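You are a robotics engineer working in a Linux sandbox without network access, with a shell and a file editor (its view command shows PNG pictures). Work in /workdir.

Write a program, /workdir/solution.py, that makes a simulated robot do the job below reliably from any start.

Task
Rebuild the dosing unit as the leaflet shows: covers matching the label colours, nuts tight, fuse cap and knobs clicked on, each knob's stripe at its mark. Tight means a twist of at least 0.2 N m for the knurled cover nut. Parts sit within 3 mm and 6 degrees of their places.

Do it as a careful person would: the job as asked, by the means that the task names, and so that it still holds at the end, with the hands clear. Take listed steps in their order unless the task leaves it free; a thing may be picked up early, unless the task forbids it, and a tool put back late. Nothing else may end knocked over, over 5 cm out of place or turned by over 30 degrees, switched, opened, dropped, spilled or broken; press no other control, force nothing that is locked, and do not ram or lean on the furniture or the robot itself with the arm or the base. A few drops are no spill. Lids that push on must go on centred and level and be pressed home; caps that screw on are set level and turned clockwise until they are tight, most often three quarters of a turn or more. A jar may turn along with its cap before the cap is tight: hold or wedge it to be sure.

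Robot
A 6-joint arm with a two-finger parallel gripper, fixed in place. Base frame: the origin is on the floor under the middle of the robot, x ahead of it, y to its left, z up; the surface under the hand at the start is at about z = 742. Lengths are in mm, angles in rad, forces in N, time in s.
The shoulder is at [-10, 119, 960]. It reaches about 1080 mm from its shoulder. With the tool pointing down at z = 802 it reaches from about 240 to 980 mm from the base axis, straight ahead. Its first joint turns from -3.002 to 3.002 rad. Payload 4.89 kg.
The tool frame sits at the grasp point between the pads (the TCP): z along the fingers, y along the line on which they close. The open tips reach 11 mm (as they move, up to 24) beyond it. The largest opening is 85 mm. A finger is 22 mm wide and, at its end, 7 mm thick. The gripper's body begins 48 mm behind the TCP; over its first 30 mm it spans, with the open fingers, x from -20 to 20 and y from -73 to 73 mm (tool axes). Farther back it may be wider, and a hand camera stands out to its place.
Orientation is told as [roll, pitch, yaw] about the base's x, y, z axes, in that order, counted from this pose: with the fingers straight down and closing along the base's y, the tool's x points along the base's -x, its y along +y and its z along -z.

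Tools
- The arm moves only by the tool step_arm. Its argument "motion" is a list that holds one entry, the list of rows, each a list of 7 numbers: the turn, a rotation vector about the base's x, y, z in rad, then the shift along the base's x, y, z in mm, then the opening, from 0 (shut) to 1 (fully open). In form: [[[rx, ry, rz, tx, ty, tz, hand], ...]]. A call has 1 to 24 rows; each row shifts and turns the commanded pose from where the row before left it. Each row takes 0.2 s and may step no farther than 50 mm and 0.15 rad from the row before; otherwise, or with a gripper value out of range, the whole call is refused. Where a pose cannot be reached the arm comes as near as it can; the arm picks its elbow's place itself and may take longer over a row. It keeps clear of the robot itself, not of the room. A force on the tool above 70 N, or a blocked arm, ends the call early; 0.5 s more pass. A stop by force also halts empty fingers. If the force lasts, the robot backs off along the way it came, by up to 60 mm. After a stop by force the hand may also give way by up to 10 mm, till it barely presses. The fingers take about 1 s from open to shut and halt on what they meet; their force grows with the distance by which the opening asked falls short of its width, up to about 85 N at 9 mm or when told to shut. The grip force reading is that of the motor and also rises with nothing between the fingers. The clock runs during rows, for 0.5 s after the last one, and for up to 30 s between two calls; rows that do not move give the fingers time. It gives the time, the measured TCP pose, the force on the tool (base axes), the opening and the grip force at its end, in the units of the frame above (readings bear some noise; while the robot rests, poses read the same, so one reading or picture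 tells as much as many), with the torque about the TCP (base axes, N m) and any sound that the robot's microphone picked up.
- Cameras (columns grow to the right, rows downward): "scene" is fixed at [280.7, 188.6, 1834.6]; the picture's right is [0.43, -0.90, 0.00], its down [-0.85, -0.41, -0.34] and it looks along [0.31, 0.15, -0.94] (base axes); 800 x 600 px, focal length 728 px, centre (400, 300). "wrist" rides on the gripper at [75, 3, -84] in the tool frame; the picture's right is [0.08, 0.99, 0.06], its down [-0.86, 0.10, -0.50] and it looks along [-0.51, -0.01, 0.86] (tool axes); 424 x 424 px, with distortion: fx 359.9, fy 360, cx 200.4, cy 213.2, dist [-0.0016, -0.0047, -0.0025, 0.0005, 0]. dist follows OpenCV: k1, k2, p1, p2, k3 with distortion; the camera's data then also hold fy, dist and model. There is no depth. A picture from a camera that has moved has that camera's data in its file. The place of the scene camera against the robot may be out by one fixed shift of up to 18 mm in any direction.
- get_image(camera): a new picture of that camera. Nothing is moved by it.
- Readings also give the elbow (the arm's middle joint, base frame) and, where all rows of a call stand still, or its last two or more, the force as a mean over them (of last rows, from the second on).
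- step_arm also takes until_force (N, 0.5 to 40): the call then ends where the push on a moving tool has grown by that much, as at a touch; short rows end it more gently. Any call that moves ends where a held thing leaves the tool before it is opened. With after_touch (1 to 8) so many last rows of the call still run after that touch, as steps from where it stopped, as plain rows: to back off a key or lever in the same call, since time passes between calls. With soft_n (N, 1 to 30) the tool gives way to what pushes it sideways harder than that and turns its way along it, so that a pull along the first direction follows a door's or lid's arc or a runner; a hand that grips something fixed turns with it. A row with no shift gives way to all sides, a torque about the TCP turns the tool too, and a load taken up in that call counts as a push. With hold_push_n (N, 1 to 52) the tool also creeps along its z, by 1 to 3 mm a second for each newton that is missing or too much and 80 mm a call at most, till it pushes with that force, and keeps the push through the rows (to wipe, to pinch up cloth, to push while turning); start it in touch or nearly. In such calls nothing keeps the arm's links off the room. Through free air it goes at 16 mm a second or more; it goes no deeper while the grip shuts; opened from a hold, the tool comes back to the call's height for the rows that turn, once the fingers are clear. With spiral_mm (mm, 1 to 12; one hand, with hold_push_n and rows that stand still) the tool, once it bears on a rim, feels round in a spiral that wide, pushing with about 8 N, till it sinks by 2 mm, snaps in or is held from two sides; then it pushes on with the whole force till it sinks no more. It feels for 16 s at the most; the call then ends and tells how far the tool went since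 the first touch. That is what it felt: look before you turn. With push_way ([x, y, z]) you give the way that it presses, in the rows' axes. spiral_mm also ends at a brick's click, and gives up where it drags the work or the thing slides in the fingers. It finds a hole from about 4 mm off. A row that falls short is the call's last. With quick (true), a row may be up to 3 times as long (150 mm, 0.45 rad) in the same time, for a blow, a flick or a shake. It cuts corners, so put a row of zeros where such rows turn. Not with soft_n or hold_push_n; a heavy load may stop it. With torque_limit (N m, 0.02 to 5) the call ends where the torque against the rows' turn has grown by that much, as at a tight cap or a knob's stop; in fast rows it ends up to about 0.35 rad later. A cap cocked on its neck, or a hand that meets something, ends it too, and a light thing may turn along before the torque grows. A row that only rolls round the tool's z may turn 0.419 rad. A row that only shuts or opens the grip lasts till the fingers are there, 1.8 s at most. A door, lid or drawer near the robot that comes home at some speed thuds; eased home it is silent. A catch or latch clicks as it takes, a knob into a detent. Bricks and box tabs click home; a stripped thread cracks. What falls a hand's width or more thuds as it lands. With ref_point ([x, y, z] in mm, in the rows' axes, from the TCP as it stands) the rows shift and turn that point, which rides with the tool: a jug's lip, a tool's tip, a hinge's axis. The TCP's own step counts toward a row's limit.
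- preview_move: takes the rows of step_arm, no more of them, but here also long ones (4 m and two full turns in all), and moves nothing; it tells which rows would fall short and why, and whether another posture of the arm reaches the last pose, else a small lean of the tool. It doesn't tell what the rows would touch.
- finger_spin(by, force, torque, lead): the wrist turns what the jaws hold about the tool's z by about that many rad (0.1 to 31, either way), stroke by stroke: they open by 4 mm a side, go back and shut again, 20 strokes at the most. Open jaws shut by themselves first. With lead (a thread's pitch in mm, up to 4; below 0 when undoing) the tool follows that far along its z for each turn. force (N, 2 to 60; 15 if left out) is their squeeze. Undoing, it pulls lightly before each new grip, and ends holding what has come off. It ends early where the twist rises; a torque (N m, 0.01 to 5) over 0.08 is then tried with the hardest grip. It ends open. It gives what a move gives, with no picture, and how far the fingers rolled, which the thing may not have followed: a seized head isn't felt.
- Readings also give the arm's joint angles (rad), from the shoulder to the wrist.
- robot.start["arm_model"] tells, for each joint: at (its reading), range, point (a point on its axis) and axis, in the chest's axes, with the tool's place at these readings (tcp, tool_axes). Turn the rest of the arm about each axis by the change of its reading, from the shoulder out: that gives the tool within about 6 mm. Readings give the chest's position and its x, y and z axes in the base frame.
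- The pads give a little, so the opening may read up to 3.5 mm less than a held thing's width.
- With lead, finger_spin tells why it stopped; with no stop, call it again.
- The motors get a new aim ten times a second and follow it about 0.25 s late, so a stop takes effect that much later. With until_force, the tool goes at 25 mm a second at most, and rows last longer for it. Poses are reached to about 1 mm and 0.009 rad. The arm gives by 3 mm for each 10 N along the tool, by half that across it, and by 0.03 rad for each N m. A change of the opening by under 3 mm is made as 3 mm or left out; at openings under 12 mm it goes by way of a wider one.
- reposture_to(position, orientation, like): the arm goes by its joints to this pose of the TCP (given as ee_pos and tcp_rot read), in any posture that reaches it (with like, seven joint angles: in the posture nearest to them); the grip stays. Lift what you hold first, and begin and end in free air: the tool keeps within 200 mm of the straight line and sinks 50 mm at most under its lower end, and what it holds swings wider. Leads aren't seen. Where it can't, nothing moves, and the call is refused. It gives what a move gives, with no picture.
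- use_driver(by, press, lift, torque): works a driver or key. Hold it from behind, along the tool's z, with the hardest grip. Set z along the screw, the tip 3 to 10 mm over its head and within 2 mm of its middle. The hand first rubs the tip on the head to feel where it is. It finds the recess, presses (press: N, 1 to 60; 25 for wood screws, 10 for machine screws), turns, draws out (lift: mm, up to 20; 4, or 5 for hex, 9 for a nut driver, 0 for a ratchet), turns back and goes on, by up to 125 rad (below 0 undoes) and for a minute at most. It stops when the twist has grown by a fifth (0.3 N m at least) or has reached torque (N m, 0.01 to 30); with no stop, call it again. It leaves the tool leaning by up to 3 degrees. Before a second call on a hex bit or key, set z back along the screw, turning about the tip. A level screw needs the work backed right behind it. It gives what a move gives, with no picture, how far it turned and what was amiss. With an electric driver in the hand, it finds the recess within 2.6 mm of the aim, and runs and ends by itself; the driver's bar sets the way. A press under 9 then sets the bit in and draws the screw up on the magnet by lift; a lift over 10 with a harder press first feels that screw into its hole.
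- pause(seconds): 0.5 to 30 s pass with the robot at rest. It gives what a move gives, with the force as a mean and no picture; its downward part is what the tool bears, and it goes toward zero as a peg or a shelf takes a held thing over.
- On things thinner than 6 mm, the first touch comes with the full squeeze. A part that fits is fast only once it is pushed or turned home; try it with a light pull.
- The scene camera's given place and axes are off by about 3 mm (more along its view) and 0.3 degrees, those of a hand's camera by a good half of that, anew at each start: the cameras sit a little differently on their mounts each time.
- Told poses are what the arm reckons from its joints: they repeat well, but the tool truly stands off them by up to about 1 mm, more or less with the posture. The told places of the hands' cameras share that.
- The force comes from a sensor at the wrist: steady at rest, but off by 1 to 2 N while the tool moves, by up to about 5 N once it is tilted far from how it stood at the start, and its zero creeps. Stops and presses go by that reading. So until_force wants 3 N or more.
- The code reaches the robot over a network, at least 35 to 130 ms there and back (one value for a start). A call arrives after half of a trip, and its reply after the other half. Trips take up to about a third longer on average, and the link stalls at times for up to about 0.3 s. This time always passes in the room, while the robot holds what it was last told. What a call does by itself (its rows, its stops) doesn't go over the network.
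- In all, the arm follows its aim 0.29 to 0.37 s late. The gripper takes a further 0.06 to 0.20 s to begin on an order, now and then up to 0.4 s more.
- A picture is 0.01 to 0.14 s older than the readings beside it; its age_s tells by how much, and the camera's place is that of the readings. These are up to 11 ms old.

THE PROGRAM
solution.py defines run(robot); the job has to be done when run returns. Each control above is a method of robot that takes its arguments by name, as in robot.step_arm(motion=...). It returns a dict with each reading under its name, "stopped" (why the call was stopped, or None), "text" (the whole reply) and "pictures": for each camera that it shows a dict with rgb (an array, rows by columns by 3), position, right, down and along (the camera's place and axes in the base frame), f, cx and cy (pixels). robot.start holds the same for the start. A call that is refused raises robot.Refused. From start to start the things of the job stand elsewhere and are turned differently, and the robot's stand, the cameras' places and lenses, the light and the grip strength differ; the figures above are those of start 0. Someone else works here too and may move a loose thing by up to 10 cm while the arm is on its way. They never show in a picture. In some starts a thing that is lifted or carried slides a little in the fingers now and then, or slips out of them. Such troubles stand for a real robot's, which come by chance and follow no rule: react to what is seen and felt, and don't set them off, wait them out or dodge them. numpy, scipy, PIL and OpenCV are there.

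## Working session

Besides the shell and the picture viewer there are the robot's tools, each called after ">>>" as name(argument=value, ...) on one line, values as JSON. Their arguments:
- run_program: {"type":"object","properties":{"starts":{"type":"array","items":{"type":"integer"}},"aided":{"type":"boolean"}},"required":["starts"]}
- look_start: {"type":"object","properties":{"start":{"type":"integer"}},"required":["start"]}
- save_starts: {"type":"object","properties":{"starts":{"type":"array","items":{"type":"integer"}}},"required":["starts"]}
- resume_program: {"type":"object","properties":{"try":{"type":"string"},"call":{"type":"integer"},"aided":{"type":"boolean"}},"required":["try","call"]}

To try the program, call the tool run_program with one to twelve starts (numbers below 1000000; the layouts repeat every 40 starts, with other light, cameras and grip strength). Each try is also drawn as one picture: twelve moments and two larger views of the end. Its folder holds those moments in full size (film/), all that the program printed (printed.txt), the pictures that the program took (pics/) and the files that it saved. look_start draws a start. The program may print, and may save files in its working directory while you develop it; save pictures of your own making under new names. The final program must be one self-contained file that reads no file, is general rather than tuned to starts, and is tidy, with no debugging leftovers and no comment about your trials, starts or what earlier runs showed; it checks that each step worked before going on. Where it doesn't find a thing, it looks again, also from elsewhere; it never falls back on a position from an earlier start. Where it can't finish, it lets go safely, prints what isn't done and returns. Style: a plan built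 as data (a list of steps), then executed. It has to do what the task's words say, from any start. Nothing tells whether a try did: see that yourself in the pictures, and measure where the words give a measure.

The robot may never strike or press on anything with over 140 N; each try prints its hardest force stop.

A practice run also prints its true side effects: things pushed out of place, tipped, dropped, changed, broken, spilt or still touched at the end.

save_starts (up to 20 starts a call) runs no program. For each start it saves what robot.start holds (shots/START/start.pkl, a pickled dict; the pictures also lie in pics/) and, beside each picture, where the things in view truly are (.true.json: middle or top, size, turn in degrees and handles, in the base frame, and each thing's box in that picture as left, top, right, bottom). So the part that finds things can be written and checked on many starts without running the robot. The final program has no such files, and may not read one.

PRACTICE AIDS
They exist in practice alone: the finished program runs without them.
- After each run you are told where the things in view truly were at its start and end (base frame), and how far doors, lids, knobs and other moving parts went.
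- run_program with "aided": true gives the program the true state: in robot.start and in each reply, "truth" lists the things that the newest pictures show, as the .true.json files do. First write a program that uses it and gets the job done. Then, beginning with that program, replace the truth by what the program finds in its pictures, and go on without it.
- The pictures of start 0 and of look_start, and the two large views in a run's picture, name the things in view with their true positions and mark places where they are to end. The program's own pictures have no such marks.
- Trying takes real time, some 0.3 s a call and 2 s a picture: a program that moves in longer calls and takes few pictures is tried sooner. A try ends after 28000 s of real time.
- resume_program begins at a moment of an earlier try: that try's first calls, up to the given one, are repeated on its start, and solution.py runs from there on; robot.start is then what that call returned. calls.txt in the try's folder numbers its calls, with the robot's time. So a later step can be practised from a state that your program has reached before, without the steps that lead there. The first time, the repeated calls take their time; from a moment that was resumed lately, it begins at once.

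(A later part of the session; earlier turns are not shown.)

```bash
cd /workdir; ls runs/005_start0 runs/005_start0/pics | head -30; cut -c1-260 runs/005_start0/printed.txt | head -70; head -20 runs/005_start0/calls.txt | cut -c1-200
```

```text
runs/005_start0:
calls.txt
film
film.png
pics
printed.txt
shots.pkl
solution.py

runs/005_start0/pics:
000_scene.json
000_scene.png
000_wrist.json
000_wrist.png
002_wrist.json
002_wrist.png
004_wrist.json
004_wrist.png
007_wrist.json
007_wrist.png
009_wrist.json
009_wrist.png
011_wrist.json
011_wrist.png
014_wrist.json
014_wrist.png
016_wrist.json
016_wrist.png
018_wrist.json
018_wrist.png
<class 'list'>
[{'name': 'white dosing unit', 'centre': [569.0, 346.0, 787.0], 'size': [291.0, 175.0, 89.0], 'yaw': 67.0, 'tilt': 0, 'foot_top_z': [742.0, 831.0]}, {'name': 'cream squeeze tube', 'centre': [781.0, 129.0, 756.0], 'size': [64.0, 84.0, 25.0], 'yaw': 43.0, 'tilt'
unit_top t 2.4 cmd [ 588.8  338.2 1037.1] ee [589.1, 338.2, 1036.4] [-0.002, 0.529, -0.403] F [0.1, -1.4, 1.3] M [0.12, -0.07, -0.09] w 85.2 0.0 None {'mean force': [0.39, -1.31, 2.06], "joints allow a turn about the tool's z of": [2.443, -3.491]}
taken
dict_keys(['stopped', 'text', 'taken', 'truth', 'pictures'])
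time_s: 2.4
ee_pos: [589.1, 338.2, 1036.4]
tcp_rot: [-0.002, 0.529, -0.403]
contact_force: [0.1, -1.4, 1.3]
mean force: [0.39, -1.31, 2.06]
moment: [0.12, -0.07, -0.09]
width: 85.2
grasp_force: 0.0
joint angles: [0.234, 0.52, 0.0, 1.154, 1.234, 1.267, 0.567]
elbow: [264.1, 56.1, 1328.8]
joints allow a turn about the tool's z of: [2.443, -3.491]
chest position: [-0.1, -0.0, 960.0]
chest axes: [[1.0, 0.0, 0.0], [0.0, 1.0, 0.0], [0.0, 0.0, 1.0]]
dict_keys(['stopped', 'text', 'time_s', 'ee_pos', 'tcp_rot', 'contact_force', 'mean force', 'moment', 'width', 'grasp_force', 'joint angles', 'elbow', "joints allow a turn about the tool's z of", 'chest position', 'chest axes', 'truth', 'pictures']) dict_keys(
unit_-90_30 t 4.6 cmd [525.5 265.8 867.1] ee [525.8, 266.1, 866.9] [-0.002, 0.529, -0.401] F [1.2, -1.4, 1.8] M [0.12, 0.02, -0.06] w 85.2 0.1 None {'mean force': [1.32, -1.77, 1.02], "joints allow a turn about the tool's z of": [2.443, -3.491]}
unit_-90_-40 t 6.2 cmd [589.9 238.4 867.1] ee [590.1, 238.8, 866.3] [-0.002, 0.529, -0.403] F [0.1, -1.5, 2.1] M [0.12, -0.14, -0.11] w 85.2 0.0 None {'mean force': [0.51, -2.05, 2.26], "joints allow a turn about the tool's z of": [2.618, -3.491]}
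unit_0_30 t 8.0 cmd [560.6 348.6 867.1] ee [560.7, 348.8, 866.8] [-0.002, 0.529, -0.401] F [1.3, -2.2, 1.4] M [0.26, 0.03, -0.15] w 85.2 0.1 None {'mean force': [1.03, -1.41, 1.67], "joints allow a turn about the tool's z of": [2.443, -3.665]}
unit_0_-40 t 9.6 cmd [625.1 321.3 867.1] ee [625.0, 320.9, 866.3] [-0.002, 0.528, -0.403] F [0.3, -1.6, 2.0] M [0.14, -0.09, -0.12] w 85.2 0.0 None {'mean force': [0.68, -1.73, 2.08], "joints allow a turn about the tool's z of": [2.443, -3.491]}
unit_90_30 t 11.5 cmd [595.8 431.5 867.1] ee [595.6, 431.8, 867.0] [-0.002, 0.529, -0.402] F [1.0, -1.2, 2.1] M [0.09, -0.01, -0.08] w 85.2 0.0 None {'mean force': [1.04, -0.92, 2.13], "joints allow a turn about the tool's z of": [2.269, -3.665]}
unit_90_-40 t 13.1 cmd [660.2 404.1 867.1] ee [659.9, 403.9, 866.4] [-0.002, 0.529, -0.402] F [0.2, -1.4, 1.9] M [0.1, -0.09, -0.08] w 85.2 0.1 None {'mean force': [0.57, -1.58, 2.15], "joints allow a turn about the tool's z of": [2.443, -3.665]}
obl_0_0 t 15.7 cmd [513.7 368.6 866. ] ee [513.7, 368.2, 865.6] [0.0, -0.321, -0.4] F [0.3, -0.4, -0.7] M [0.07, -0.02, 0.04] w 85.2 0.0 None {'mean force': [-0.07, -0.7, -0.3], "joints allow a turn about the tool's z of": [2.094, -3.84]}
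obl_0_40 t 17.3 cmd [593.8 378.1 866. ] ee [593.5, 377.6, 865.1] [0.0, -0.319, -0.4] F [-1.9, 0.6, -0.6] M [-0.11, -0.32, 0.01] w 85.2 0.0 None {'mean force': [-0.68, 0.52, -0.57], "joints allow a turn about the tool's z of": [2.094, -3.84]}
obl_1.57_0 t 21.0 cmd [533.1 323.5 866. ] ee [532.8, 323.3, 865.1] [-0.002, -0.321, 1.171] F [-1.1, 0.3, 0.3] M [-0.05, -0.15, -0.08] w 85.2 0.0 None {'mean force': [-1.21, 0.52, 0.21], "joints allow a turn about the tool's z of": [3.84, -2.094]}
obl_1.57_40 t 22.6 cmd [613.2 333.  866. ] ee [612.7, 333.4, 865.6] [0.002, -0.318, 1.169] F [-1.3, 0.8, 0.7] M [-0.15, -0.24, -0.11] w 85.2 0.0 None {'mean force': [-0.58, 0.24, 0.34], "joints allow a turn about the tool's z of": [3.84, -2.094]}
obl_3.14_0 t 26.2 cmd [578.3 342.9 866. ] ee [578.0, 343.0, 865.5] [0.0, -0.318, 2.742] F [0.2, -1.4, 0.5] M [0.19, -0.01, -0.05] w 85.2 0.1 None {'mean force': [0.34, -1.42, 0.75], "joints allow a turn about the tool's z of": [5.411, -0.524]}
obl_3.14_40 t 27.8 cmd [658.3 352.4 866. ] ee [658.3, 352.0, 865.3] [0.0, -0.319, 2.742] F [-1.3, -1.0, 1.7] M [0.09, -0.24, -0.06] w 85.2 0.0 None {'mean force': [0.0, -0.65, 1.74], "joints allow a turn about the tool's z of": [5.411, -0.524]}
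cream squeeze tube top t 37.5 cmd [802.1 131.5 796.1] ee [802.1, 131.7, 795.3] [0.003, 0.53, 0.166] F [1.6, -1.4, 1.3] M [0.18, 0.1, -0.09] w 85.2 0.1 None {'mean force': [1.19, -1.81, 1.82], "joints allow a turn about the tool's z of": [3.142, -2.793]}
cream squeeze tube obl t 39.5 cmd [779.3 127.7 801.3] ee [779.0, 128.2, 800.8] [0.005, -0.002, 0.166] F [0.6, 0.2, 0.3] M [0.0, 0.08, 0.01] w 85.2 0.2 None {'mean force': [0.83, -0.13, 0.11], "joints allow a turn about the tool's z of": [3.142, -2.793]}
cream squeeze tube side t 41.4 cmd [751.6 123.2 806.9] ee [751.3, 123.6, 806.4] [0.004, -0.374, 0.166] F [-1.5, 1.0, -1.2] M [-0.07, -0.3, -0.09] w 85.2 0.0 None {'mean force': [-1.03, 0.72, -0.25], "joints allow a turn about the tool's z of": [3.142, -2.793]}
orange roller hub top t 49.6 cmd [584.9 575.2 799.1] ee [584.8, 575.8, 798.9] [0.0, 0.53, 0.778] F [2.0, -2.3, 1.7] M [0.39, 0.15, -0.18] w 85.2 0.2 None {'mean force': [1.5, -2.19, 1.95], "joints allow a turn about the tool's z of": [3.142, -2.967]}
orange roller hub obl t 51.6 cmd [568.4 558.9 804.3] ee [568.3, 559.0, 803.4] [0.002, -0.003, 0.78] F [0.0, -0.4, 0.3] M [0.06, -0.01, -0.01] w 85.2 0.0 None {'mean force': [0.35, -0.16, 0.18], "joints allow a turn about the tool's z of": [3.142, -2.793]}
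orange roller hub side t 54.2 cmd [539.  560.8 809.9] ee [539.0, 561.2, 810.0] [0.002, -0.374, -0.019] F [-0.5, 0.6, 1.0] M [-0.08, -0.16, -0.05] w 85.2 0.3 None {'mean force': [-0.47, 0.67, 0.63], "joints allow a turn about the tool's z of": [2.269, -3.665]}
red pump cover top t 58.6 cmd [708.5 637.5 797.1] ee [693.3, 625.7, 916.8] [0.003, 0.045, 0.733] F [-0.2, -0.8, 0.4] M [0.13, -0.05, 0.0] w 85.2 0.0 None {'out of reach, approached as far as the arm can': 'row 1 (row 1: joint 3 at its end (1 is at the shoulder
red pump cover obl t 60.8 cmd [691.3 622.  802.3] ee [675.7, 609.1, 921.9] [0.007, -0.483, 0.731] F [-0.7, 1.0, 0.4] M [-0.13, -0.12, -0.11] w 85.2 0.1 None {'mean force': [-0.9, 0.89, 0.47], "joints allow a turn about the tool's z of": [3.142, -2.793]}
red pump cover side t 63.4 cmd [662.  625.1 807.9] ee [646.6, 612.4, 927.4] [0.002, -0.856, -0.061] F [-0.8, 0.9, -1.7] M [-0.04, -0.32, -0.08] w 85.2 0.0 None {'mean force': [-0.62, 0.71, -1.64], "joints allow a turn about the tool's z of": [2.269, -3.665]}
ceramic fuse top t 71.0 cmd [568.8 -98.6 800.1] ee [552.9, -111.6, 919.4] [0.002, 0.05, -0.171] F [0.1, 0.0, 0.4] M [-0.01, 0.0, 0.0] w 85.2 0.1 None {'mean force': [0.02, -0.26, 0.05], "joints allow a turn about the tool's z of": [3.316, -2.618]}
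ceramic fuse obl t 73.0 cmd [545.9 -94.7 805.3] ee [530.6, -107.8, 925.0] [0.004, -0.483, -0.171] F [-1.3, 0.8, -1.4] M [-0.1, -0.31, -0.03] w 85.2 0.0 None {'mean force': [-0.78, 0.68, -0.84], "joints allow a turn about the tool's z of": [3.316, -2.618]}
ceramic fuse side t 74.8 cmd [518.3 -89.8 810.9] ee [502.9, -103.3, 930.2] [0.004, -0.855, -0.173] F [-0.5, 0.7, -1.8] M [-0.06, -0.33, -0.02] w 85.2 0.1 None {'mean force': [-0.83, 1.09, -0.72], "joints allow a turn about the tool's z of": [3.491, -2.618]}
knurled cover nut top t 84.5 cmd [491.1 693.8 793.1] ee [476.3, 680.6, 913.2] [0.002, 0.043, 0.953] F [-0.5, -1.0, 0.9] M [0.15, -0.08, -0.01] w 85.2 0.0 None {'mean force': [-0.28, -0.92, 0.59], "joints allow a turn about the tool's z of": [3.142, -2.967]}
knurled cover nut obl t 86.5 cmd [477.7 674.8 798.3] ee [462.9, 662.5, 917.8] [0.005, -0.483, 0.951] F [-2.1, 0.8, -0.8] M [-0.05, -0.34, -0.19] w 85.2 0.1 None {'mean force': [-1.94, 0.72, -0.14], "joints allow a turn about the tool's z of": [3.142, -2.793]}
knurled cover nut side t 89.1 cmd [448.5 671.5 803.9] ee [433.8, 658.8, 923.7] [0.004, -0.857, 0.153] F [-1.5, 1.8, -1.6] M [-0.1, -0.4, -0.2] w 85.2 0.0 None {'mean force': [-1.38, 1.35, -1.34], "joints allow a turn about the tool's z of": [2.269, -3.665]}
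black speed knob top t 96.7 cmd [759.3  11.3 794.1] ee [743.9, -1.7, 913.0] [0.003, 0.05, 0.011] F [-0.3, 0.0, 1.0] M [0.0, -0.07, 0.02] w 85.2 0.1 None {'mean force': [-0.3, -0.22, 0.37], "joints allow a turn about the tool's z of": [3.142, -2.793]}
black speed knob obl t 98.7 cmd [736.1  10.9 799.3] ee [721.2, -2.5, 918.7] [0.0, -0.48, 0.01] F [-1.1, 0.0, -2.4] M [0.04, -0.37, 0.0] w 85.2 0.0 None {'mean force': [-1.12, 0.39, -1.35], "joints allow a turn about the tool's z of": [3.142, -2.793]}
black speed knob side t 100.5 cmd [708.1  10.6 804.9] ee [692.9, -2.2, 924.1] [0.0, -0.855, 0.014] F [-1.9, 0.6, -1.6] M [0.0, -0.47, -0.04] w 85.2 0.0 None {'mean force': [-1.93, 0.88, -0.68], "joints allow a turn about the tool's z of": [3.142, -2.793]}
tray_r t 104.5 cmd [7.413e+02 5.000e-01 9.661e+02] ee [725.6, -12.1, 1085.4] [-0.002, 0.045, -0.005] F [-0.2, -0.5, 0.1] M [0.06, -0.05, -0.01] w 85.2 0.1 None {'mean force': [-0.72, -0.35, 0.24], "joints allow a turn about the tool's z of": [3.142, -2.793]}
cap t 106.7 cmd [820.1 -61.  800.3] ee [804.5, -73.6, 919.9] [0.002, -0.48, -0.003] F [-1.7, 0.4, -1.2] M [-0.01, -0.33, -0.05] w 85.2 0.0 None {'mean force': [-0.91, 0.29, -0.62], "joints allow a turn about the tool's z of": [3.316, -2.618]}
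stand t 108.9 cmd [638.1 -61.  800.3] ee [622.6, -73.5, 920.1] [0.002, -0.48, -0.003] F [-1.0, 0.5, -0.7] M [0.0, -0.24, -0.04] w 85.2 0.0 None {'mean force': [-1.9, 0.52, -0.86], "joints allow a turn about the tool's z of": [3.316, -2.618]}
leaflet0 t 114.4 cmd [ 733.3  386.8 1007. ] ee [717.5, 373.6, 1127.4] [0.007, -1.012, 0.291] F [-2.4, 0.8, -1.9] M [0.04, -0.49, -0.17] w 85.2 0.1 None {'mean force': [-1.82, 1.13, -0.83], "joints allow a turn about the tool's z of": [2.967, -2.967]}
leaflet1 t 116.4 cmd [ 783.3  256.8 1007. ] ee [767.9, 243.7, 1127.4] [0.007, -1.012, 0.291] F [-2.8, 1.2, -1.4] M [-0.01, -0.48, -0.24] w 85.2 0.1 None {'mean force': [-2.73, 0.76, -1.37], "joints allow a turn about the tool's z of": [3.142, -2.793]}
leaflet2 t 118.4 cmd [713.3 366.8 937. ] ee [697.7, 354.0, 1057.1] [0.007, -1.012, 0.291] F [-2.0, 0.2, -1.4] M [0.11, -0.4, -0.11] w 85.2 0.0 None {'mean force': [-2.23, 0.62, -1.57], "joints allow a turn about the tool's z of": [2.967, -2.967]}
leaflet3 t 120.3 cmd [753.3 256.8 937. ] ee [737.4, 243.4, 1057.5] [0.007, -1.012, 0.291] F [-2.0, 1.9, -1.4] M [-0.04, -0.4, -0.3] w 85.2 0.1 None {'mean force': [-1.76, 1.36, -1.38], "joints allow a turn about the tool's z of": [3.142, -2.967]}
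leaflet4 t 122.1 cmd [673.3 346.8 877. ] ee [657.1, 334.0, 997.3] [0.007, -1.012, 0.291] F [-1.2, 0.2, -1.5] M [0.08, -0.35, -0.06] w 85.2 0.0 None {'mean force': [-1.94, 0.54, -1.12], "joints allow a turn about the tool's z of": [2.967, -2.967]}
leaflet5 t 123.9 cmd [713.3 246.8 877. ] ee [697.5, 233.7, 997.5] [0.007, -1.012, 0.291] F [-3.0, 2.1, -0.8] M [-0.09, -0.4, -0.37] w 85.2 0.0 None {'mean force': [-2.57, 1.43, -0.99], "joints allow a turn about the tool's z of": [3.142, -2.793]}
1 2.4 s step_arm
2 2.4 s get_image
3 4.6 s step_arm
4 4.6 s get_image
5 6.2 s step_arm
6 6.3 s get_image
7 8.0 s step_arm
8 8.1 s get_image
9 9.6 s step_arm
10 9.7 s get_image
11 11.5 s step_arm
12 11.5 s get_image
13 13.1 s step_arm
14 13.2 s get_image
15 15.7 s step_arm
16 15.8 s get_image
17 17.3 s step_arm
18 17.4 s get_image
19 21.0 s step_arm
20 21.0 s get_image
```

```bash
cd /workdir && grep -o "'out of reach.*" runs/005_start0/printed.txt | cut -c1-600; cat > dev/mont.py <<'EOF'
import sys, pickle, cv2, numpy as np
def mont(ims, cols, scale=1., tags=None, out='v/a.png'):
    L = []
    for i, m in enumerate(ims):
        m = cv2.resize(np.ascontiguousarray(m), None, fx=scale, fy=scale, interpolation=cv2.INTER_CUBIC if scale > 1 else cv2.INTER_AREA)
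        if tags: cv2.putText(m, str(tags[i]), (4, 16), 0, .55, (255, 0, 255), 1, cv2.LINE_AA)
        L.append(m)
    h = max(m.shape[0] for m in L); w = max(m.shape[1] for m in L)
    L = [np.pad(m, ((0, h - m.shape[0]), (0, w - m.shape[1]), (0, 0))) for m in L]
    while len(L) % cols: L.append(np.zeros_like(L[0]))
    cv2.imwrite(out, np.vstack([np.hstack(L[r:r + cols]) for r in range(0, len(L), cols)])[..., ::-1])
if __name__ == '__main__':
    S = pickle.load(open(sys.argv[1] + '/shots.pkl', 'rb'))
    idx = eval(sys.argv[2]); cols = int(sys.argv[3]); sc = float(sys.argv[4])
    crop = eval(sys.argv[6]) if len(sys.argv) > 6 else (0, 0, 2000, 2000)
    mont([S[i]['pic']['rgb'][crop[1]:crop[3], crop[0]:crop[2]] for i in idx], cols, sc, [f"{i} {S[i]['tag']}" for i in idx], sys.argv[5] if len(sys.argv) > 5 else 'v/a.png')
EOF
python3 dev/mont.py runs/005_start0 "[0,1,4,6]" 2 1.9 v/a.png; python3 dev/mont.py runs/005_start0 "[7,8,10,12]" 2 1.9 v/b.png;  python3 dev/mont.py runs/005_start0 "range(13,19)" 3 2.2 v/c.png "(80,90,320,330)"
```

```text
'out of reach, approached as far as the arm can': 'row 1 (row 1: joint 3 at its end (1 is at the shoulder); short by 21.0 mm and 0.087 rad)', "joints allow a turn about the tool's z of": [3.142, -2.793]}
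```

View /workdir/v/a.png

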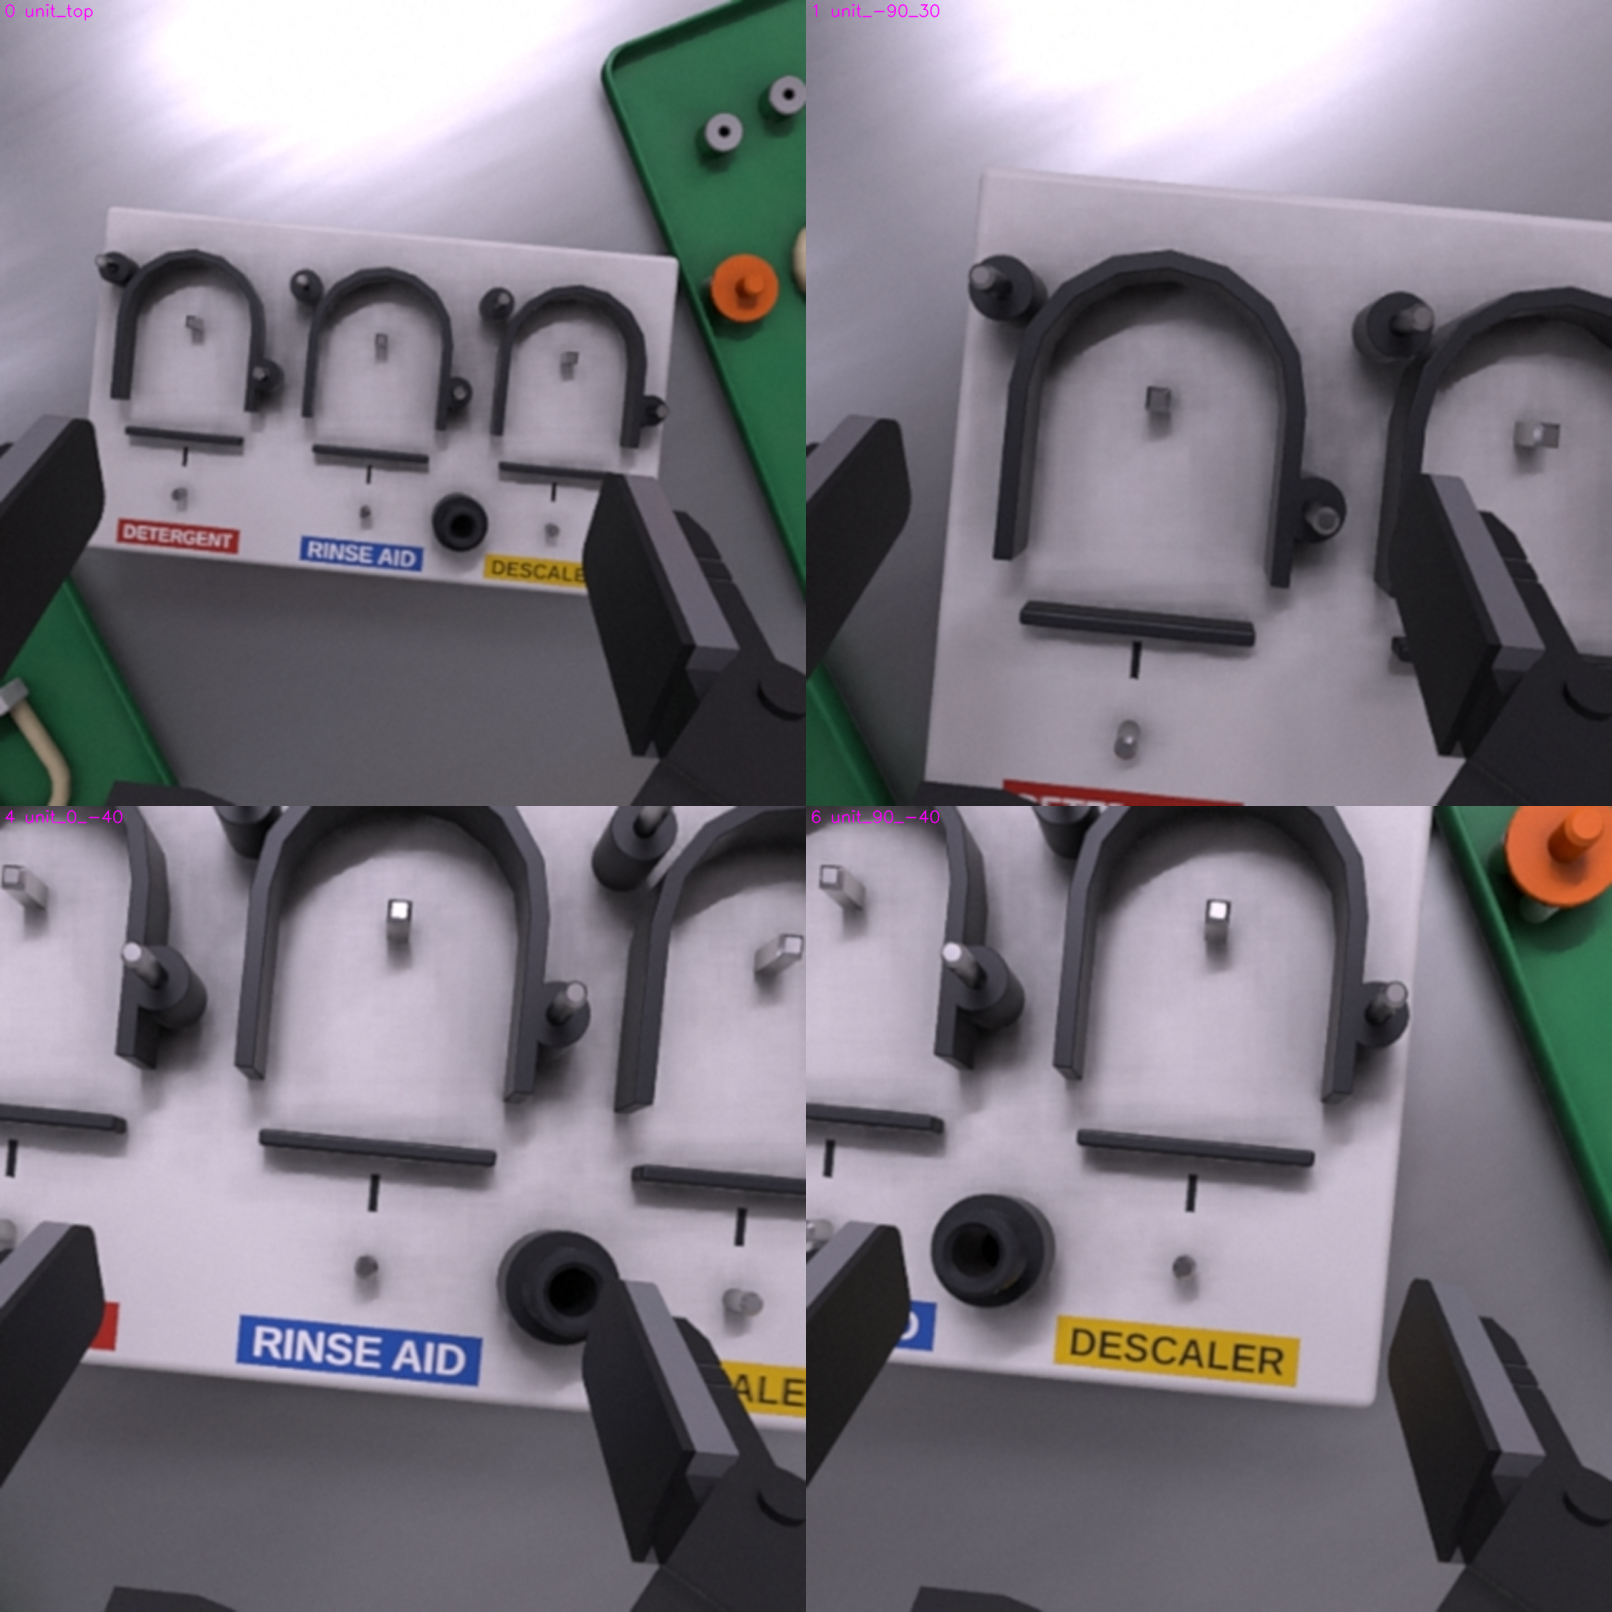

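View /workdir/v/b.png

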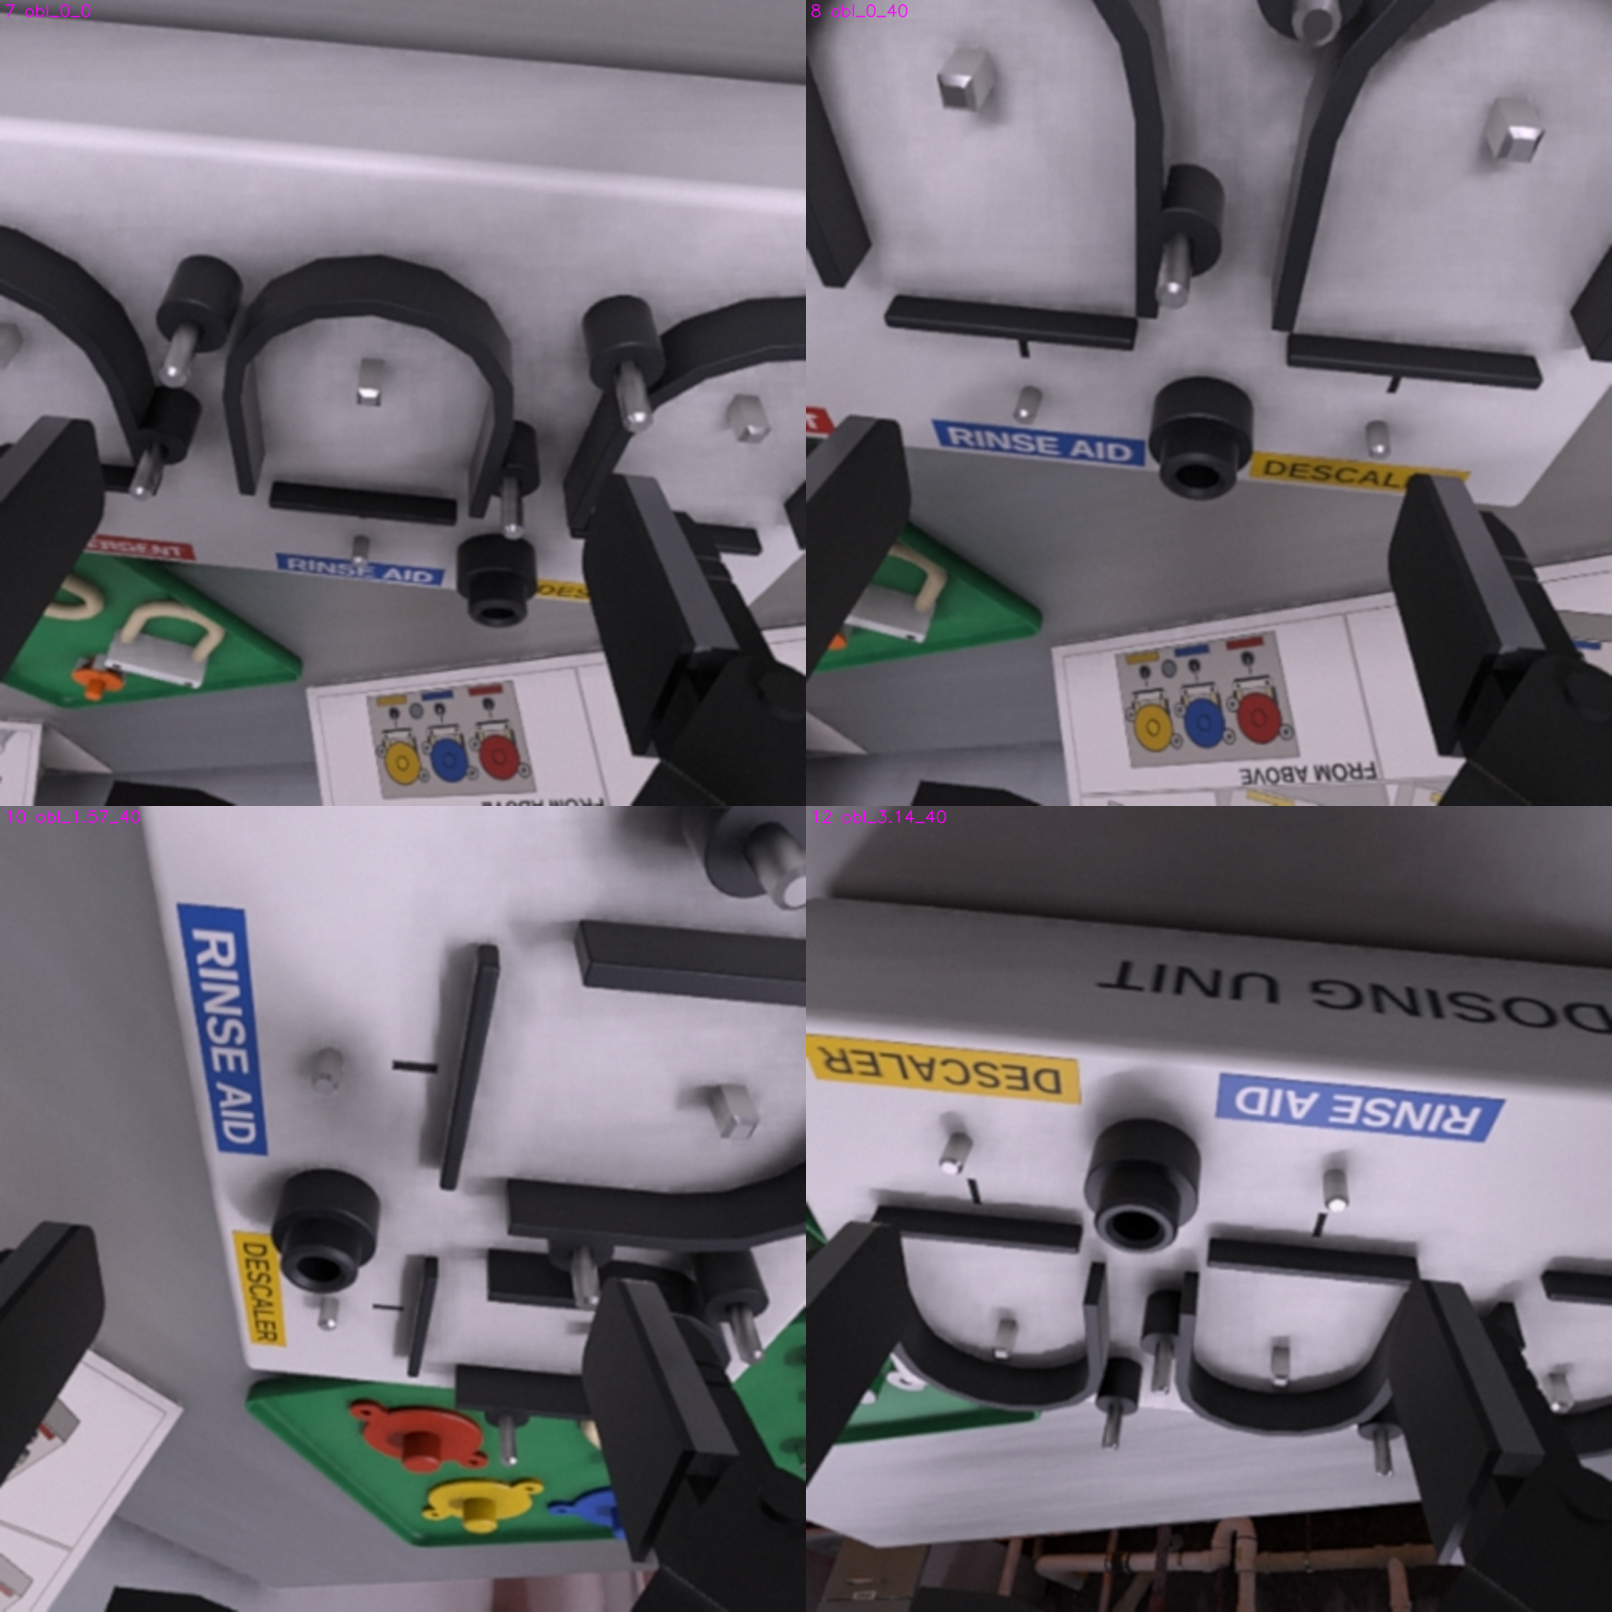

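View /workdir/v/c.png

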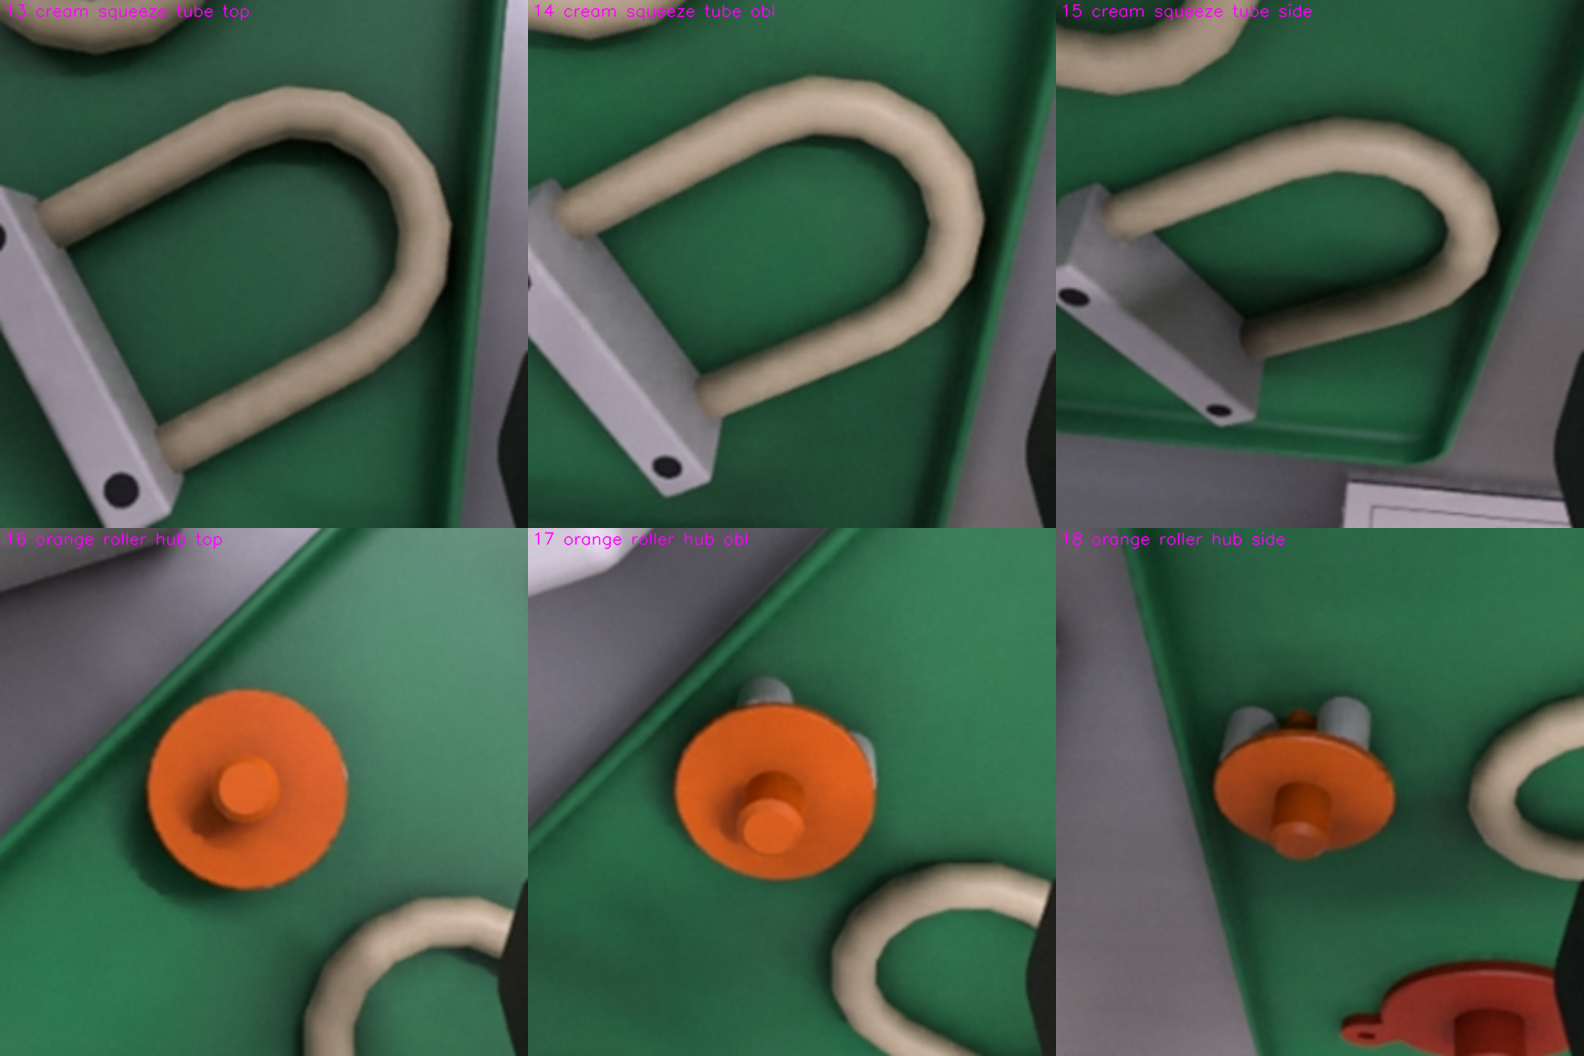

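```bash
cd /workdir && python3 -c "
import pickle
S=pickle.load(open('runs/005_start0/shots.pkl','rb'))
seen=set()
for s in S:
    for t in s['truth']:
        k=(t['name'],tuple(t['centre']))
        if k not in seen and not any(w in t['name'] for w in ('tube','hub','pump')): seen.add(k); print(s['tag'],len(s['truth']),t)
"
cat > dev/base.py <<'EOF'
import numpy as np, cv2, pickle, time
from scipy.spatial.transform import Rotation as Rot
R0 = np.diag([-1., 1., -1.])
def rz(a): return Rot.from_rotvec([0, 0, a]).as_matrix()
def rv(v): return Rot.from_rotvec(v).as_matrix()
def pose_of(r): return np.array(r['ee_pos'], float), Rot.from_euler('xyz', r['tcp_rot']).as_matrix() @ R0
class Arm:
    def __init__(s, robot):
        s.r = robot; s.last = robot.start; s.p, s.R = pose_of(robot.start); s.hand = min(1., robot.start['width'] / 85); s.shots = []
    def rows(s, p, R, step=45., turn=.14, hand=None):
        d = np.asarray(p, float) - s.p; w = Rot.from_matrix(R @ s.R.T).as_rotvec()
        n = max(1, int(np.ceil(max(np.linalg.norm(d) / step, np.linalg.norm(w) / turn))))
        return [[*(w / n), *(d / n), s.hand]] * n
    def go(s, p, R=None, step=45., turn=.14, hand=None, still=0, **kw):
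        R = s.R if R is None else R
        if hand is not None: s.hand = hand / 85
        rows = s.rows(p, R, step, turn) + [[0] * 6 + [s.hand]] * still
        for i in range(0, len(rows), 24):
            s.last = s.r.step_arm(motion=[[[float(x) for x in r] for r in rows[i:i + 24]]], **kw)
            if s.last['stopped'] or any('reach' in k for k in s.last):
                s.p, s.R = pose_of(s.last); return s.last
        s.p, s.R = np.array(p, float), R
        return s.last
    def grip(s, w):
        return s.go(s.p, hand=w)
    def show(s, tag=''):
        r = s.last
        print(tag, 't', r['time_s'], 'cmd', np.round(s.p, 1), 'ee', r['ee_pos'], r['tcp_rot'], 'F', r['contact_force'], 'M', r['moment'], 'w', r['width'], r['grasp_force'], r['stopped'], {k: v for k, v in r.items() if k not in KNOWN})
    def shot(s, tag, cam='wrist'):
        r = s.r.get_image(camera=cam)
        s.shots.append(dict(tag=tag, pic=r['pictures'][cam], truth=r.get('truth'), ee=s.last['ee_pos'], rot=s.last['tcp_rot'], q=s.last['joint angles'], width=s.last['width']))
        return r
    def save(s):
        pickle.dump(s.shots, open('shots.pkl', 'wb'))
KNOWN = {'time_s','ee_pos','tcp_rot','contact_force','moment','width','grasp_force','stopped','text','pictures','joint angles','elbow','chest position','chest axes','truth','arm_model',"joints allow a turn about the tool's z of"}
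EOF
```

```text
unit_top 16 {'name': 'white dosing unit', 'centre': [569.0, 346.0, 787.0], 'size': [291.0, 175.0, 89.0], 'yaw': 67.0, 'tilt': 0, 'foot_top_z': [742.0, 831.0]}
unit_top 16 {'name': 'ceramic fuse', 'centre': [548.0, -94.0, 760.0], 'size': [10.0, 10.0, 37.0], 'yaw': 4.0, 'tilt': 0, 'foot_top_z': [742.0, 779.0]}
unit_top 16 {'name': 'knurled cover nut', 'centre': [478.0, 677.0, 753.0], 'size': [20.0, 20.0, 14.0], 'yaw': -57.0, 'tilt': 0, 'foot_top_z': [746.0, 760.0]}
unit_top 16 {'name': 'knurled cover nut', 'centre': [473.0, 617.0, 753.0], 'size': [20.0, 20.0, 14.0], 'yaw': -80.0, 'tilt': 0, 'foot_top_z': [746.0, 760.0]}
unit_top 16 {'name': 'black speed knob', 'centre': [738.0, 12.0, 754.0], 'size': [23.0, 23.0, 17.0], 'yaw': -103.0, 'tilt': 0, 'foot_top_z': [746.0, 762.0]}
unit_top 16 {'name': 'knurled cover nut', 'centre': [482.0, 576.0, 753.0], 'size': [20.0, 20.0, 14.0], 'yaw': -21.0, 'tilt': 0, 'foot_top_z': [746.0, 760.0]}
unit_top 16 {'name': 'knurled cover nut', 'centre': [566.0, 98.0, 753.0], 'size': [20.0, 20.0, 14.0], 'yaw': 152.0, 'tilt': 0, 'foot_top_z': [746.0, 759.0]}
```

```bash
cd /workdir && cat > dev/e2.py <<'EOF'
def run(robot):
    a = Arm(robot)
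    things = robot.start['truth']
    pic = robot.start['pictures']['wrist']; sc = robot.start['pictures']['scene']
    def cast(u, v, z):
        d = sc['along'] + sc['right'] * (u - sc['cx']) / sc['f'] + sc['down'] * (v - sc['cy']) / sc['f']
        return sc['position'] + d * (z - sc['position'][2]) / d[2]
    off = np.array([834, 32, 759]) - cast(636.5, 283, 759)
    cap = cast(687, 316, 756) + off; stand = cast(652, 421, 750) + off
    print(off, cap, stand)
    cam_t = a.R.T @ (pic['position'] - a.p); along_t = a.R.T @ pic['along']
    def look(tag, target, dist, R):
        p = np.asarray(target) - dist * (R @ along_t) - R @ cam_t
        a.go(p, R, still=2); r = a.shot(tag); return r
    tilt = np.arccos(along_t[2])
    def down(y, frac=1): return rz(y) @ rv([0, tilt * frac, 0]) @ R0
    parts = [('hub', [569, 561, 759], 786, 30, -30), ('cover', [692, 624, 757], 778, 45, 59), ('nut', [482, 576, 753], 773, 40, 0), ('knob', [738, 12, 754], 774, 36, -13), ('cap', cap, 780, 40, 0), ('fuse', [548, -94, 760], 790, 30, 0), ('stand', stand, 0, 0, 0)]
    for name, c, z, w, gy in parts:
        c = np.array(c, float)
        y = np.arctan2(c[1], c[0])
        a.go([*a.p[:2], 930], down(0.3, 0), hand=85); a.go([*(c[:2] * .95), 930], down(y, 0))
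        if name != 'cover': look(name + ' top', c, 155, down(y))
        look(name + ' obl', c, 155, down(y, 0))
        look(name + ' side', c, 165, down(y - (0.8 if c[1] > 300 else 0), -.8))
        if not z: continue
        Rg = down(np.radians(gy), 0)
        a.go([*c[:2], z + 50], Rg, hand=w, still=3)
        a.go([*c[:2], z], Rg, step=15); a.show(name + ' down')
        a.grip(0); a.show(name + ' grip'); a.shot(name + ' gripped')
        a.go([*c[:2], z + 60], step=20); a.shot(name + ' held')
        a.go([500, 250, 1000], down(0.2, 0)); a.show('carry')
        a.go([560, 250, 1450], down(0.2, -np.pi / 2 / tilt))
        tg = sc['position'] + 170 * sc['along']
        a.go(tg + [60, 20, -80], rz(0.2) @ rv([0, -2.6, 0]) @ R0)
        a.go(tg, rz(0.2) @ rv([0, -3.1, 0]) @ R0, still=2); a.show('shown'); a.shot(name + ' under', 'scene')
        a.go(tg, rz(0.2) @ rv([0, -1.95, 0]) @ R0, still=2); a.show('shown'); a.shot(name + ' side', 'scene')
        a.go([560, 250, 1450], down(0.2, -np.pi / 2 / tilt))
        a.go([500, 250, 1000], down(0.2, 0))
        a.go([*c[:2], z + 100], Rg); a.go([*c[:2], z + 10], Rg, still=2)
        a.go([*c[:2], z - 5], Rg, step=2, until_force=5); a.show('touch')
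        a.go(a.p, still=2); a.show('rest')
        a.grip(w); a.go([*c[:2], z + 60], Rg, step=20); a.show('up')
    a.go([500, 250, 1050], down(0.4, 0), hand=85)
    for k, px in enumerate(((385, 55), (445, 65), (510, 75), (575, 90), (375, 105), (435, 115), (500, 125), (560, 135), (400, 155), (515, 180))):
        zz = 930 if k < 4 else 860 if k < 8 else 790
        look(f'leaflet{k}', cast(*px, zz), 210, down(0.3, -0.9))
    a.save()
EOF
cat dev/base.py dev/e2.py > solution.py
```

```text
(no output)
```

>>> run_program(starts=[0], aided=true)

```text
start 0: the program ran to its end; ended at 315 s after 201 calls; force stops 0; side effects: none; picture: runs/006_start0/film.png
truly, at the start (base frame, mm): white dosing unit middle [569.0, 346.0, 787.0], turned 67.0 degrees; cream squeeze tube middle [781.0, 129.0, 756.0], turned 43.0 degrees; orange roller hub middle [569.0, 561.0, 759.0], turned -30.0 degrees; red pump cover middle [692.0, 624.0, 757.0], turned 149.0 degrees; cream squeeze tube middle [566.0, 635.0, 757.0], turned -162.0 degrees; orange roller hub middle [451.0, 752.0, 759.0], turned -56.0 degrees; blue pump cover middle [585.0, 759.0, 757.0], turned 27.0 degrees; cream squeeze tube middle [710.0, 78.0, 756.0], turned -73.0 degrees; orange roller hub middle [834.0, 32.0, 759.0], turned 54.0 degrees; yellow pump cover middle [683.0, 733.0, 757.0], turned -120.0 degrees; ceramic fuse middle [548.0, -94.0, 760.0], turned 4.0 degrees; knurled cover nut middle [478.0, 677.0, 753.0], turned -57.0 degrees; knurled cover nut middle [473.0, 617.0, 753.0], turned -80.0 degrees; black speed knob middle [738.0, 12.0, 754.0], turned -103.0 degrees; knurled cover nut middle [482.0, 576.0, 753.0], turned -21.0 degrees; knurled cover nut middle [566.0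, 98.0, 753.0], turned 152.0 degrees
truly, at the end (base frame, mm): white dosing unit middle [568.0, 345.0, 787.0], turned 68.0 degrees; cream squeeze tube middle [781.0, 129.0, 756.0], turned 43.0 degrees; orange roller hub middle [569.0, 561.0, 759.0], turned -30.0 degrees; red pump cover middle [691.0, 624.0, 757.0], turned 149.0 degrees; cream squeeze tube middle [566.0, 635.0, 757.0], turned -162.0 degrees; orange roller hub middle [451.0, 752.0, 759.0], turned -56.0 degrees; blue pump cover middle [585.0, 759.0, 757.0], turned 27.0 degrees; cream squeeze tube middle [710.0, 78.0, 756.0], turned -73.0 degrees; orange roller hub middle [834.0, 32.0, 759.0], turned 54.0 degrees; yellow pump cover middle [683.0, 733.0, 757.0], turned -120.0 degrees; knurled cover nut middle [478.0, 677.0, 753.0], turned -57.0 degrees; knurled cover nut middle [472.0, 619.0, 753.0], turned -80.0 degrees; knurled cover nut middle [482.0, 576.0, 753.0], turned -21.0 degrees; knurled cover nut middle [566.0, 98.0, 753.0], turned 152.0 degrees; grey fuse cap middle [810.0, -57.0, 760.0], turned -156.0 degrees; leaflet middle [954.0, 386.0, 870.0], turned -79.0 degrees
.6, 214.3, 1674.2] [3.129, -1.199, -2.932] F [-0.4, -0.2, -0.5] M [0.06, -0.16, 0.07] w 27.2 84.7 None {'mean force': [0.05, -0.18, -0.53]}
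touch t 229.8 cmd [817.4 -57.3 779.6] ee [817.4, -57.3, 779.6] [0.0, 0.003, 0.0] F [-0.2, -0.1, 1.2] M [-0.01, -0.09, 0.02] w 27.2 85.3 stopped in row 8: the force on the tool changed by as much as was asked; the commanded pose now lies on the row's line, as far along as the tool got {'stopped in row 8': "the force on the tool changed by as much as was asked; the commanded pose now lies on the row's line, as far along as the tool got"}
rest t 231.2 cmd [817.4 -57.3 779.6] ee [817.4, -57.3, 779.6] [0.0, 0.005, 0.0] F [-0.4, 0.1, 0.8] M [-0.03, -0.07, 0.02] w 27.2 84.5 None {'mean force': [-0.4, -0.02, 0.89]}
up t 234.1 cmd [816.9 -58.1 840. ] ee [816.0, -58.4, 839.9] [0.0, 0.005, 0.0] F [0.0, -0.8, -0.6] M [0.12, -0.04, -0.02] w 39.6 0.1 None {}
fuse down t 248.2 cmd [548. -94. 790.] ee [547.9, -94.3, 789.8] [0.002, 0.0, -0.004] F [-0.2, -0.7, 0.5] M [0.1, -0.07, 0.01] w 30.4 0.1 None {}
fuse grip t 250.0 cmd [548. -94. 790.] ee [547.9, -94.3, 789.7] [0.002, 0.0, -0.004] F [-0.3, -0.7, 0.4] M [0.1, -0.07, 0.01] w 10.0 84.7 None {'mean force': [-0.35, -0.86, 0.51]}
carry t 254.2 cmd [ 500.  250. 1000.] ee [499.8, 249.4, 1000.6] [-0.003, 0.0, 0.194] F [0.1, -0.5, -0.3] M [0.07, -0.05, 0.01] w 10.0 85.0 None {}
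shown t 261.6 cmd [ 333.3  213.8 1674.9] ee [334.4, 213.2, 1675.1] [3.142, -0.044, -2.939] F [3.4, -3.2, 2.8] M [-0.39, -0.53, 0.1] w 10.0 84.6 None {'mean force': [2.53, -3.29, 3.25]}
shown t 264.7 cmd [ 333.3  213.8 1674.9] ee [334.3, 213.5, 1674.8] [3.121, -1.194, -2.918] F [-0.3, -0.1, -0.9] M [0.08, -0.2, 0.05] w 10.0 84.7 None {'mean force': [0.38, -0.13, -0.81]}
touch t 276.7 cmd [548.  -94.3 789.6] ee [548.0, -94.3, 789.6] [-0.002, 0.002, -0.002] F [0.8, -0.7, 1.6] M [0.1, 0.07, 0.0] w 10.0 84.2 stopped in row 8: the force on the tool changed by as much as was asked; the commanded pose now lies on the row's line, as far along as the tool got {'stopped in row 8': "the force on the tool changed by as much as was asked; the commanded pose now lies on the row's line, as far along as the tool got"}
rest t 278.1 cmd [548.  -94.3 789.6] ee [548.0, -94.3, 789.6] [-0.002, 0.002, -0.002] F [0.6, -0.6, 1.0] M [0.08, 0.07, 0.0] w 10.0 84.5 None {'mean force': [0.63, -0.68, 0.93]}
up t 280.9 cmd [548. -94. 850.] ee [547.9, -94.3, 849.8] [-0.002, 0.002, -0.002] F [-0.6, -1.1, 0.0] M [0.16, -0.1, -0.02] w 30.0 0.1 None {}
```

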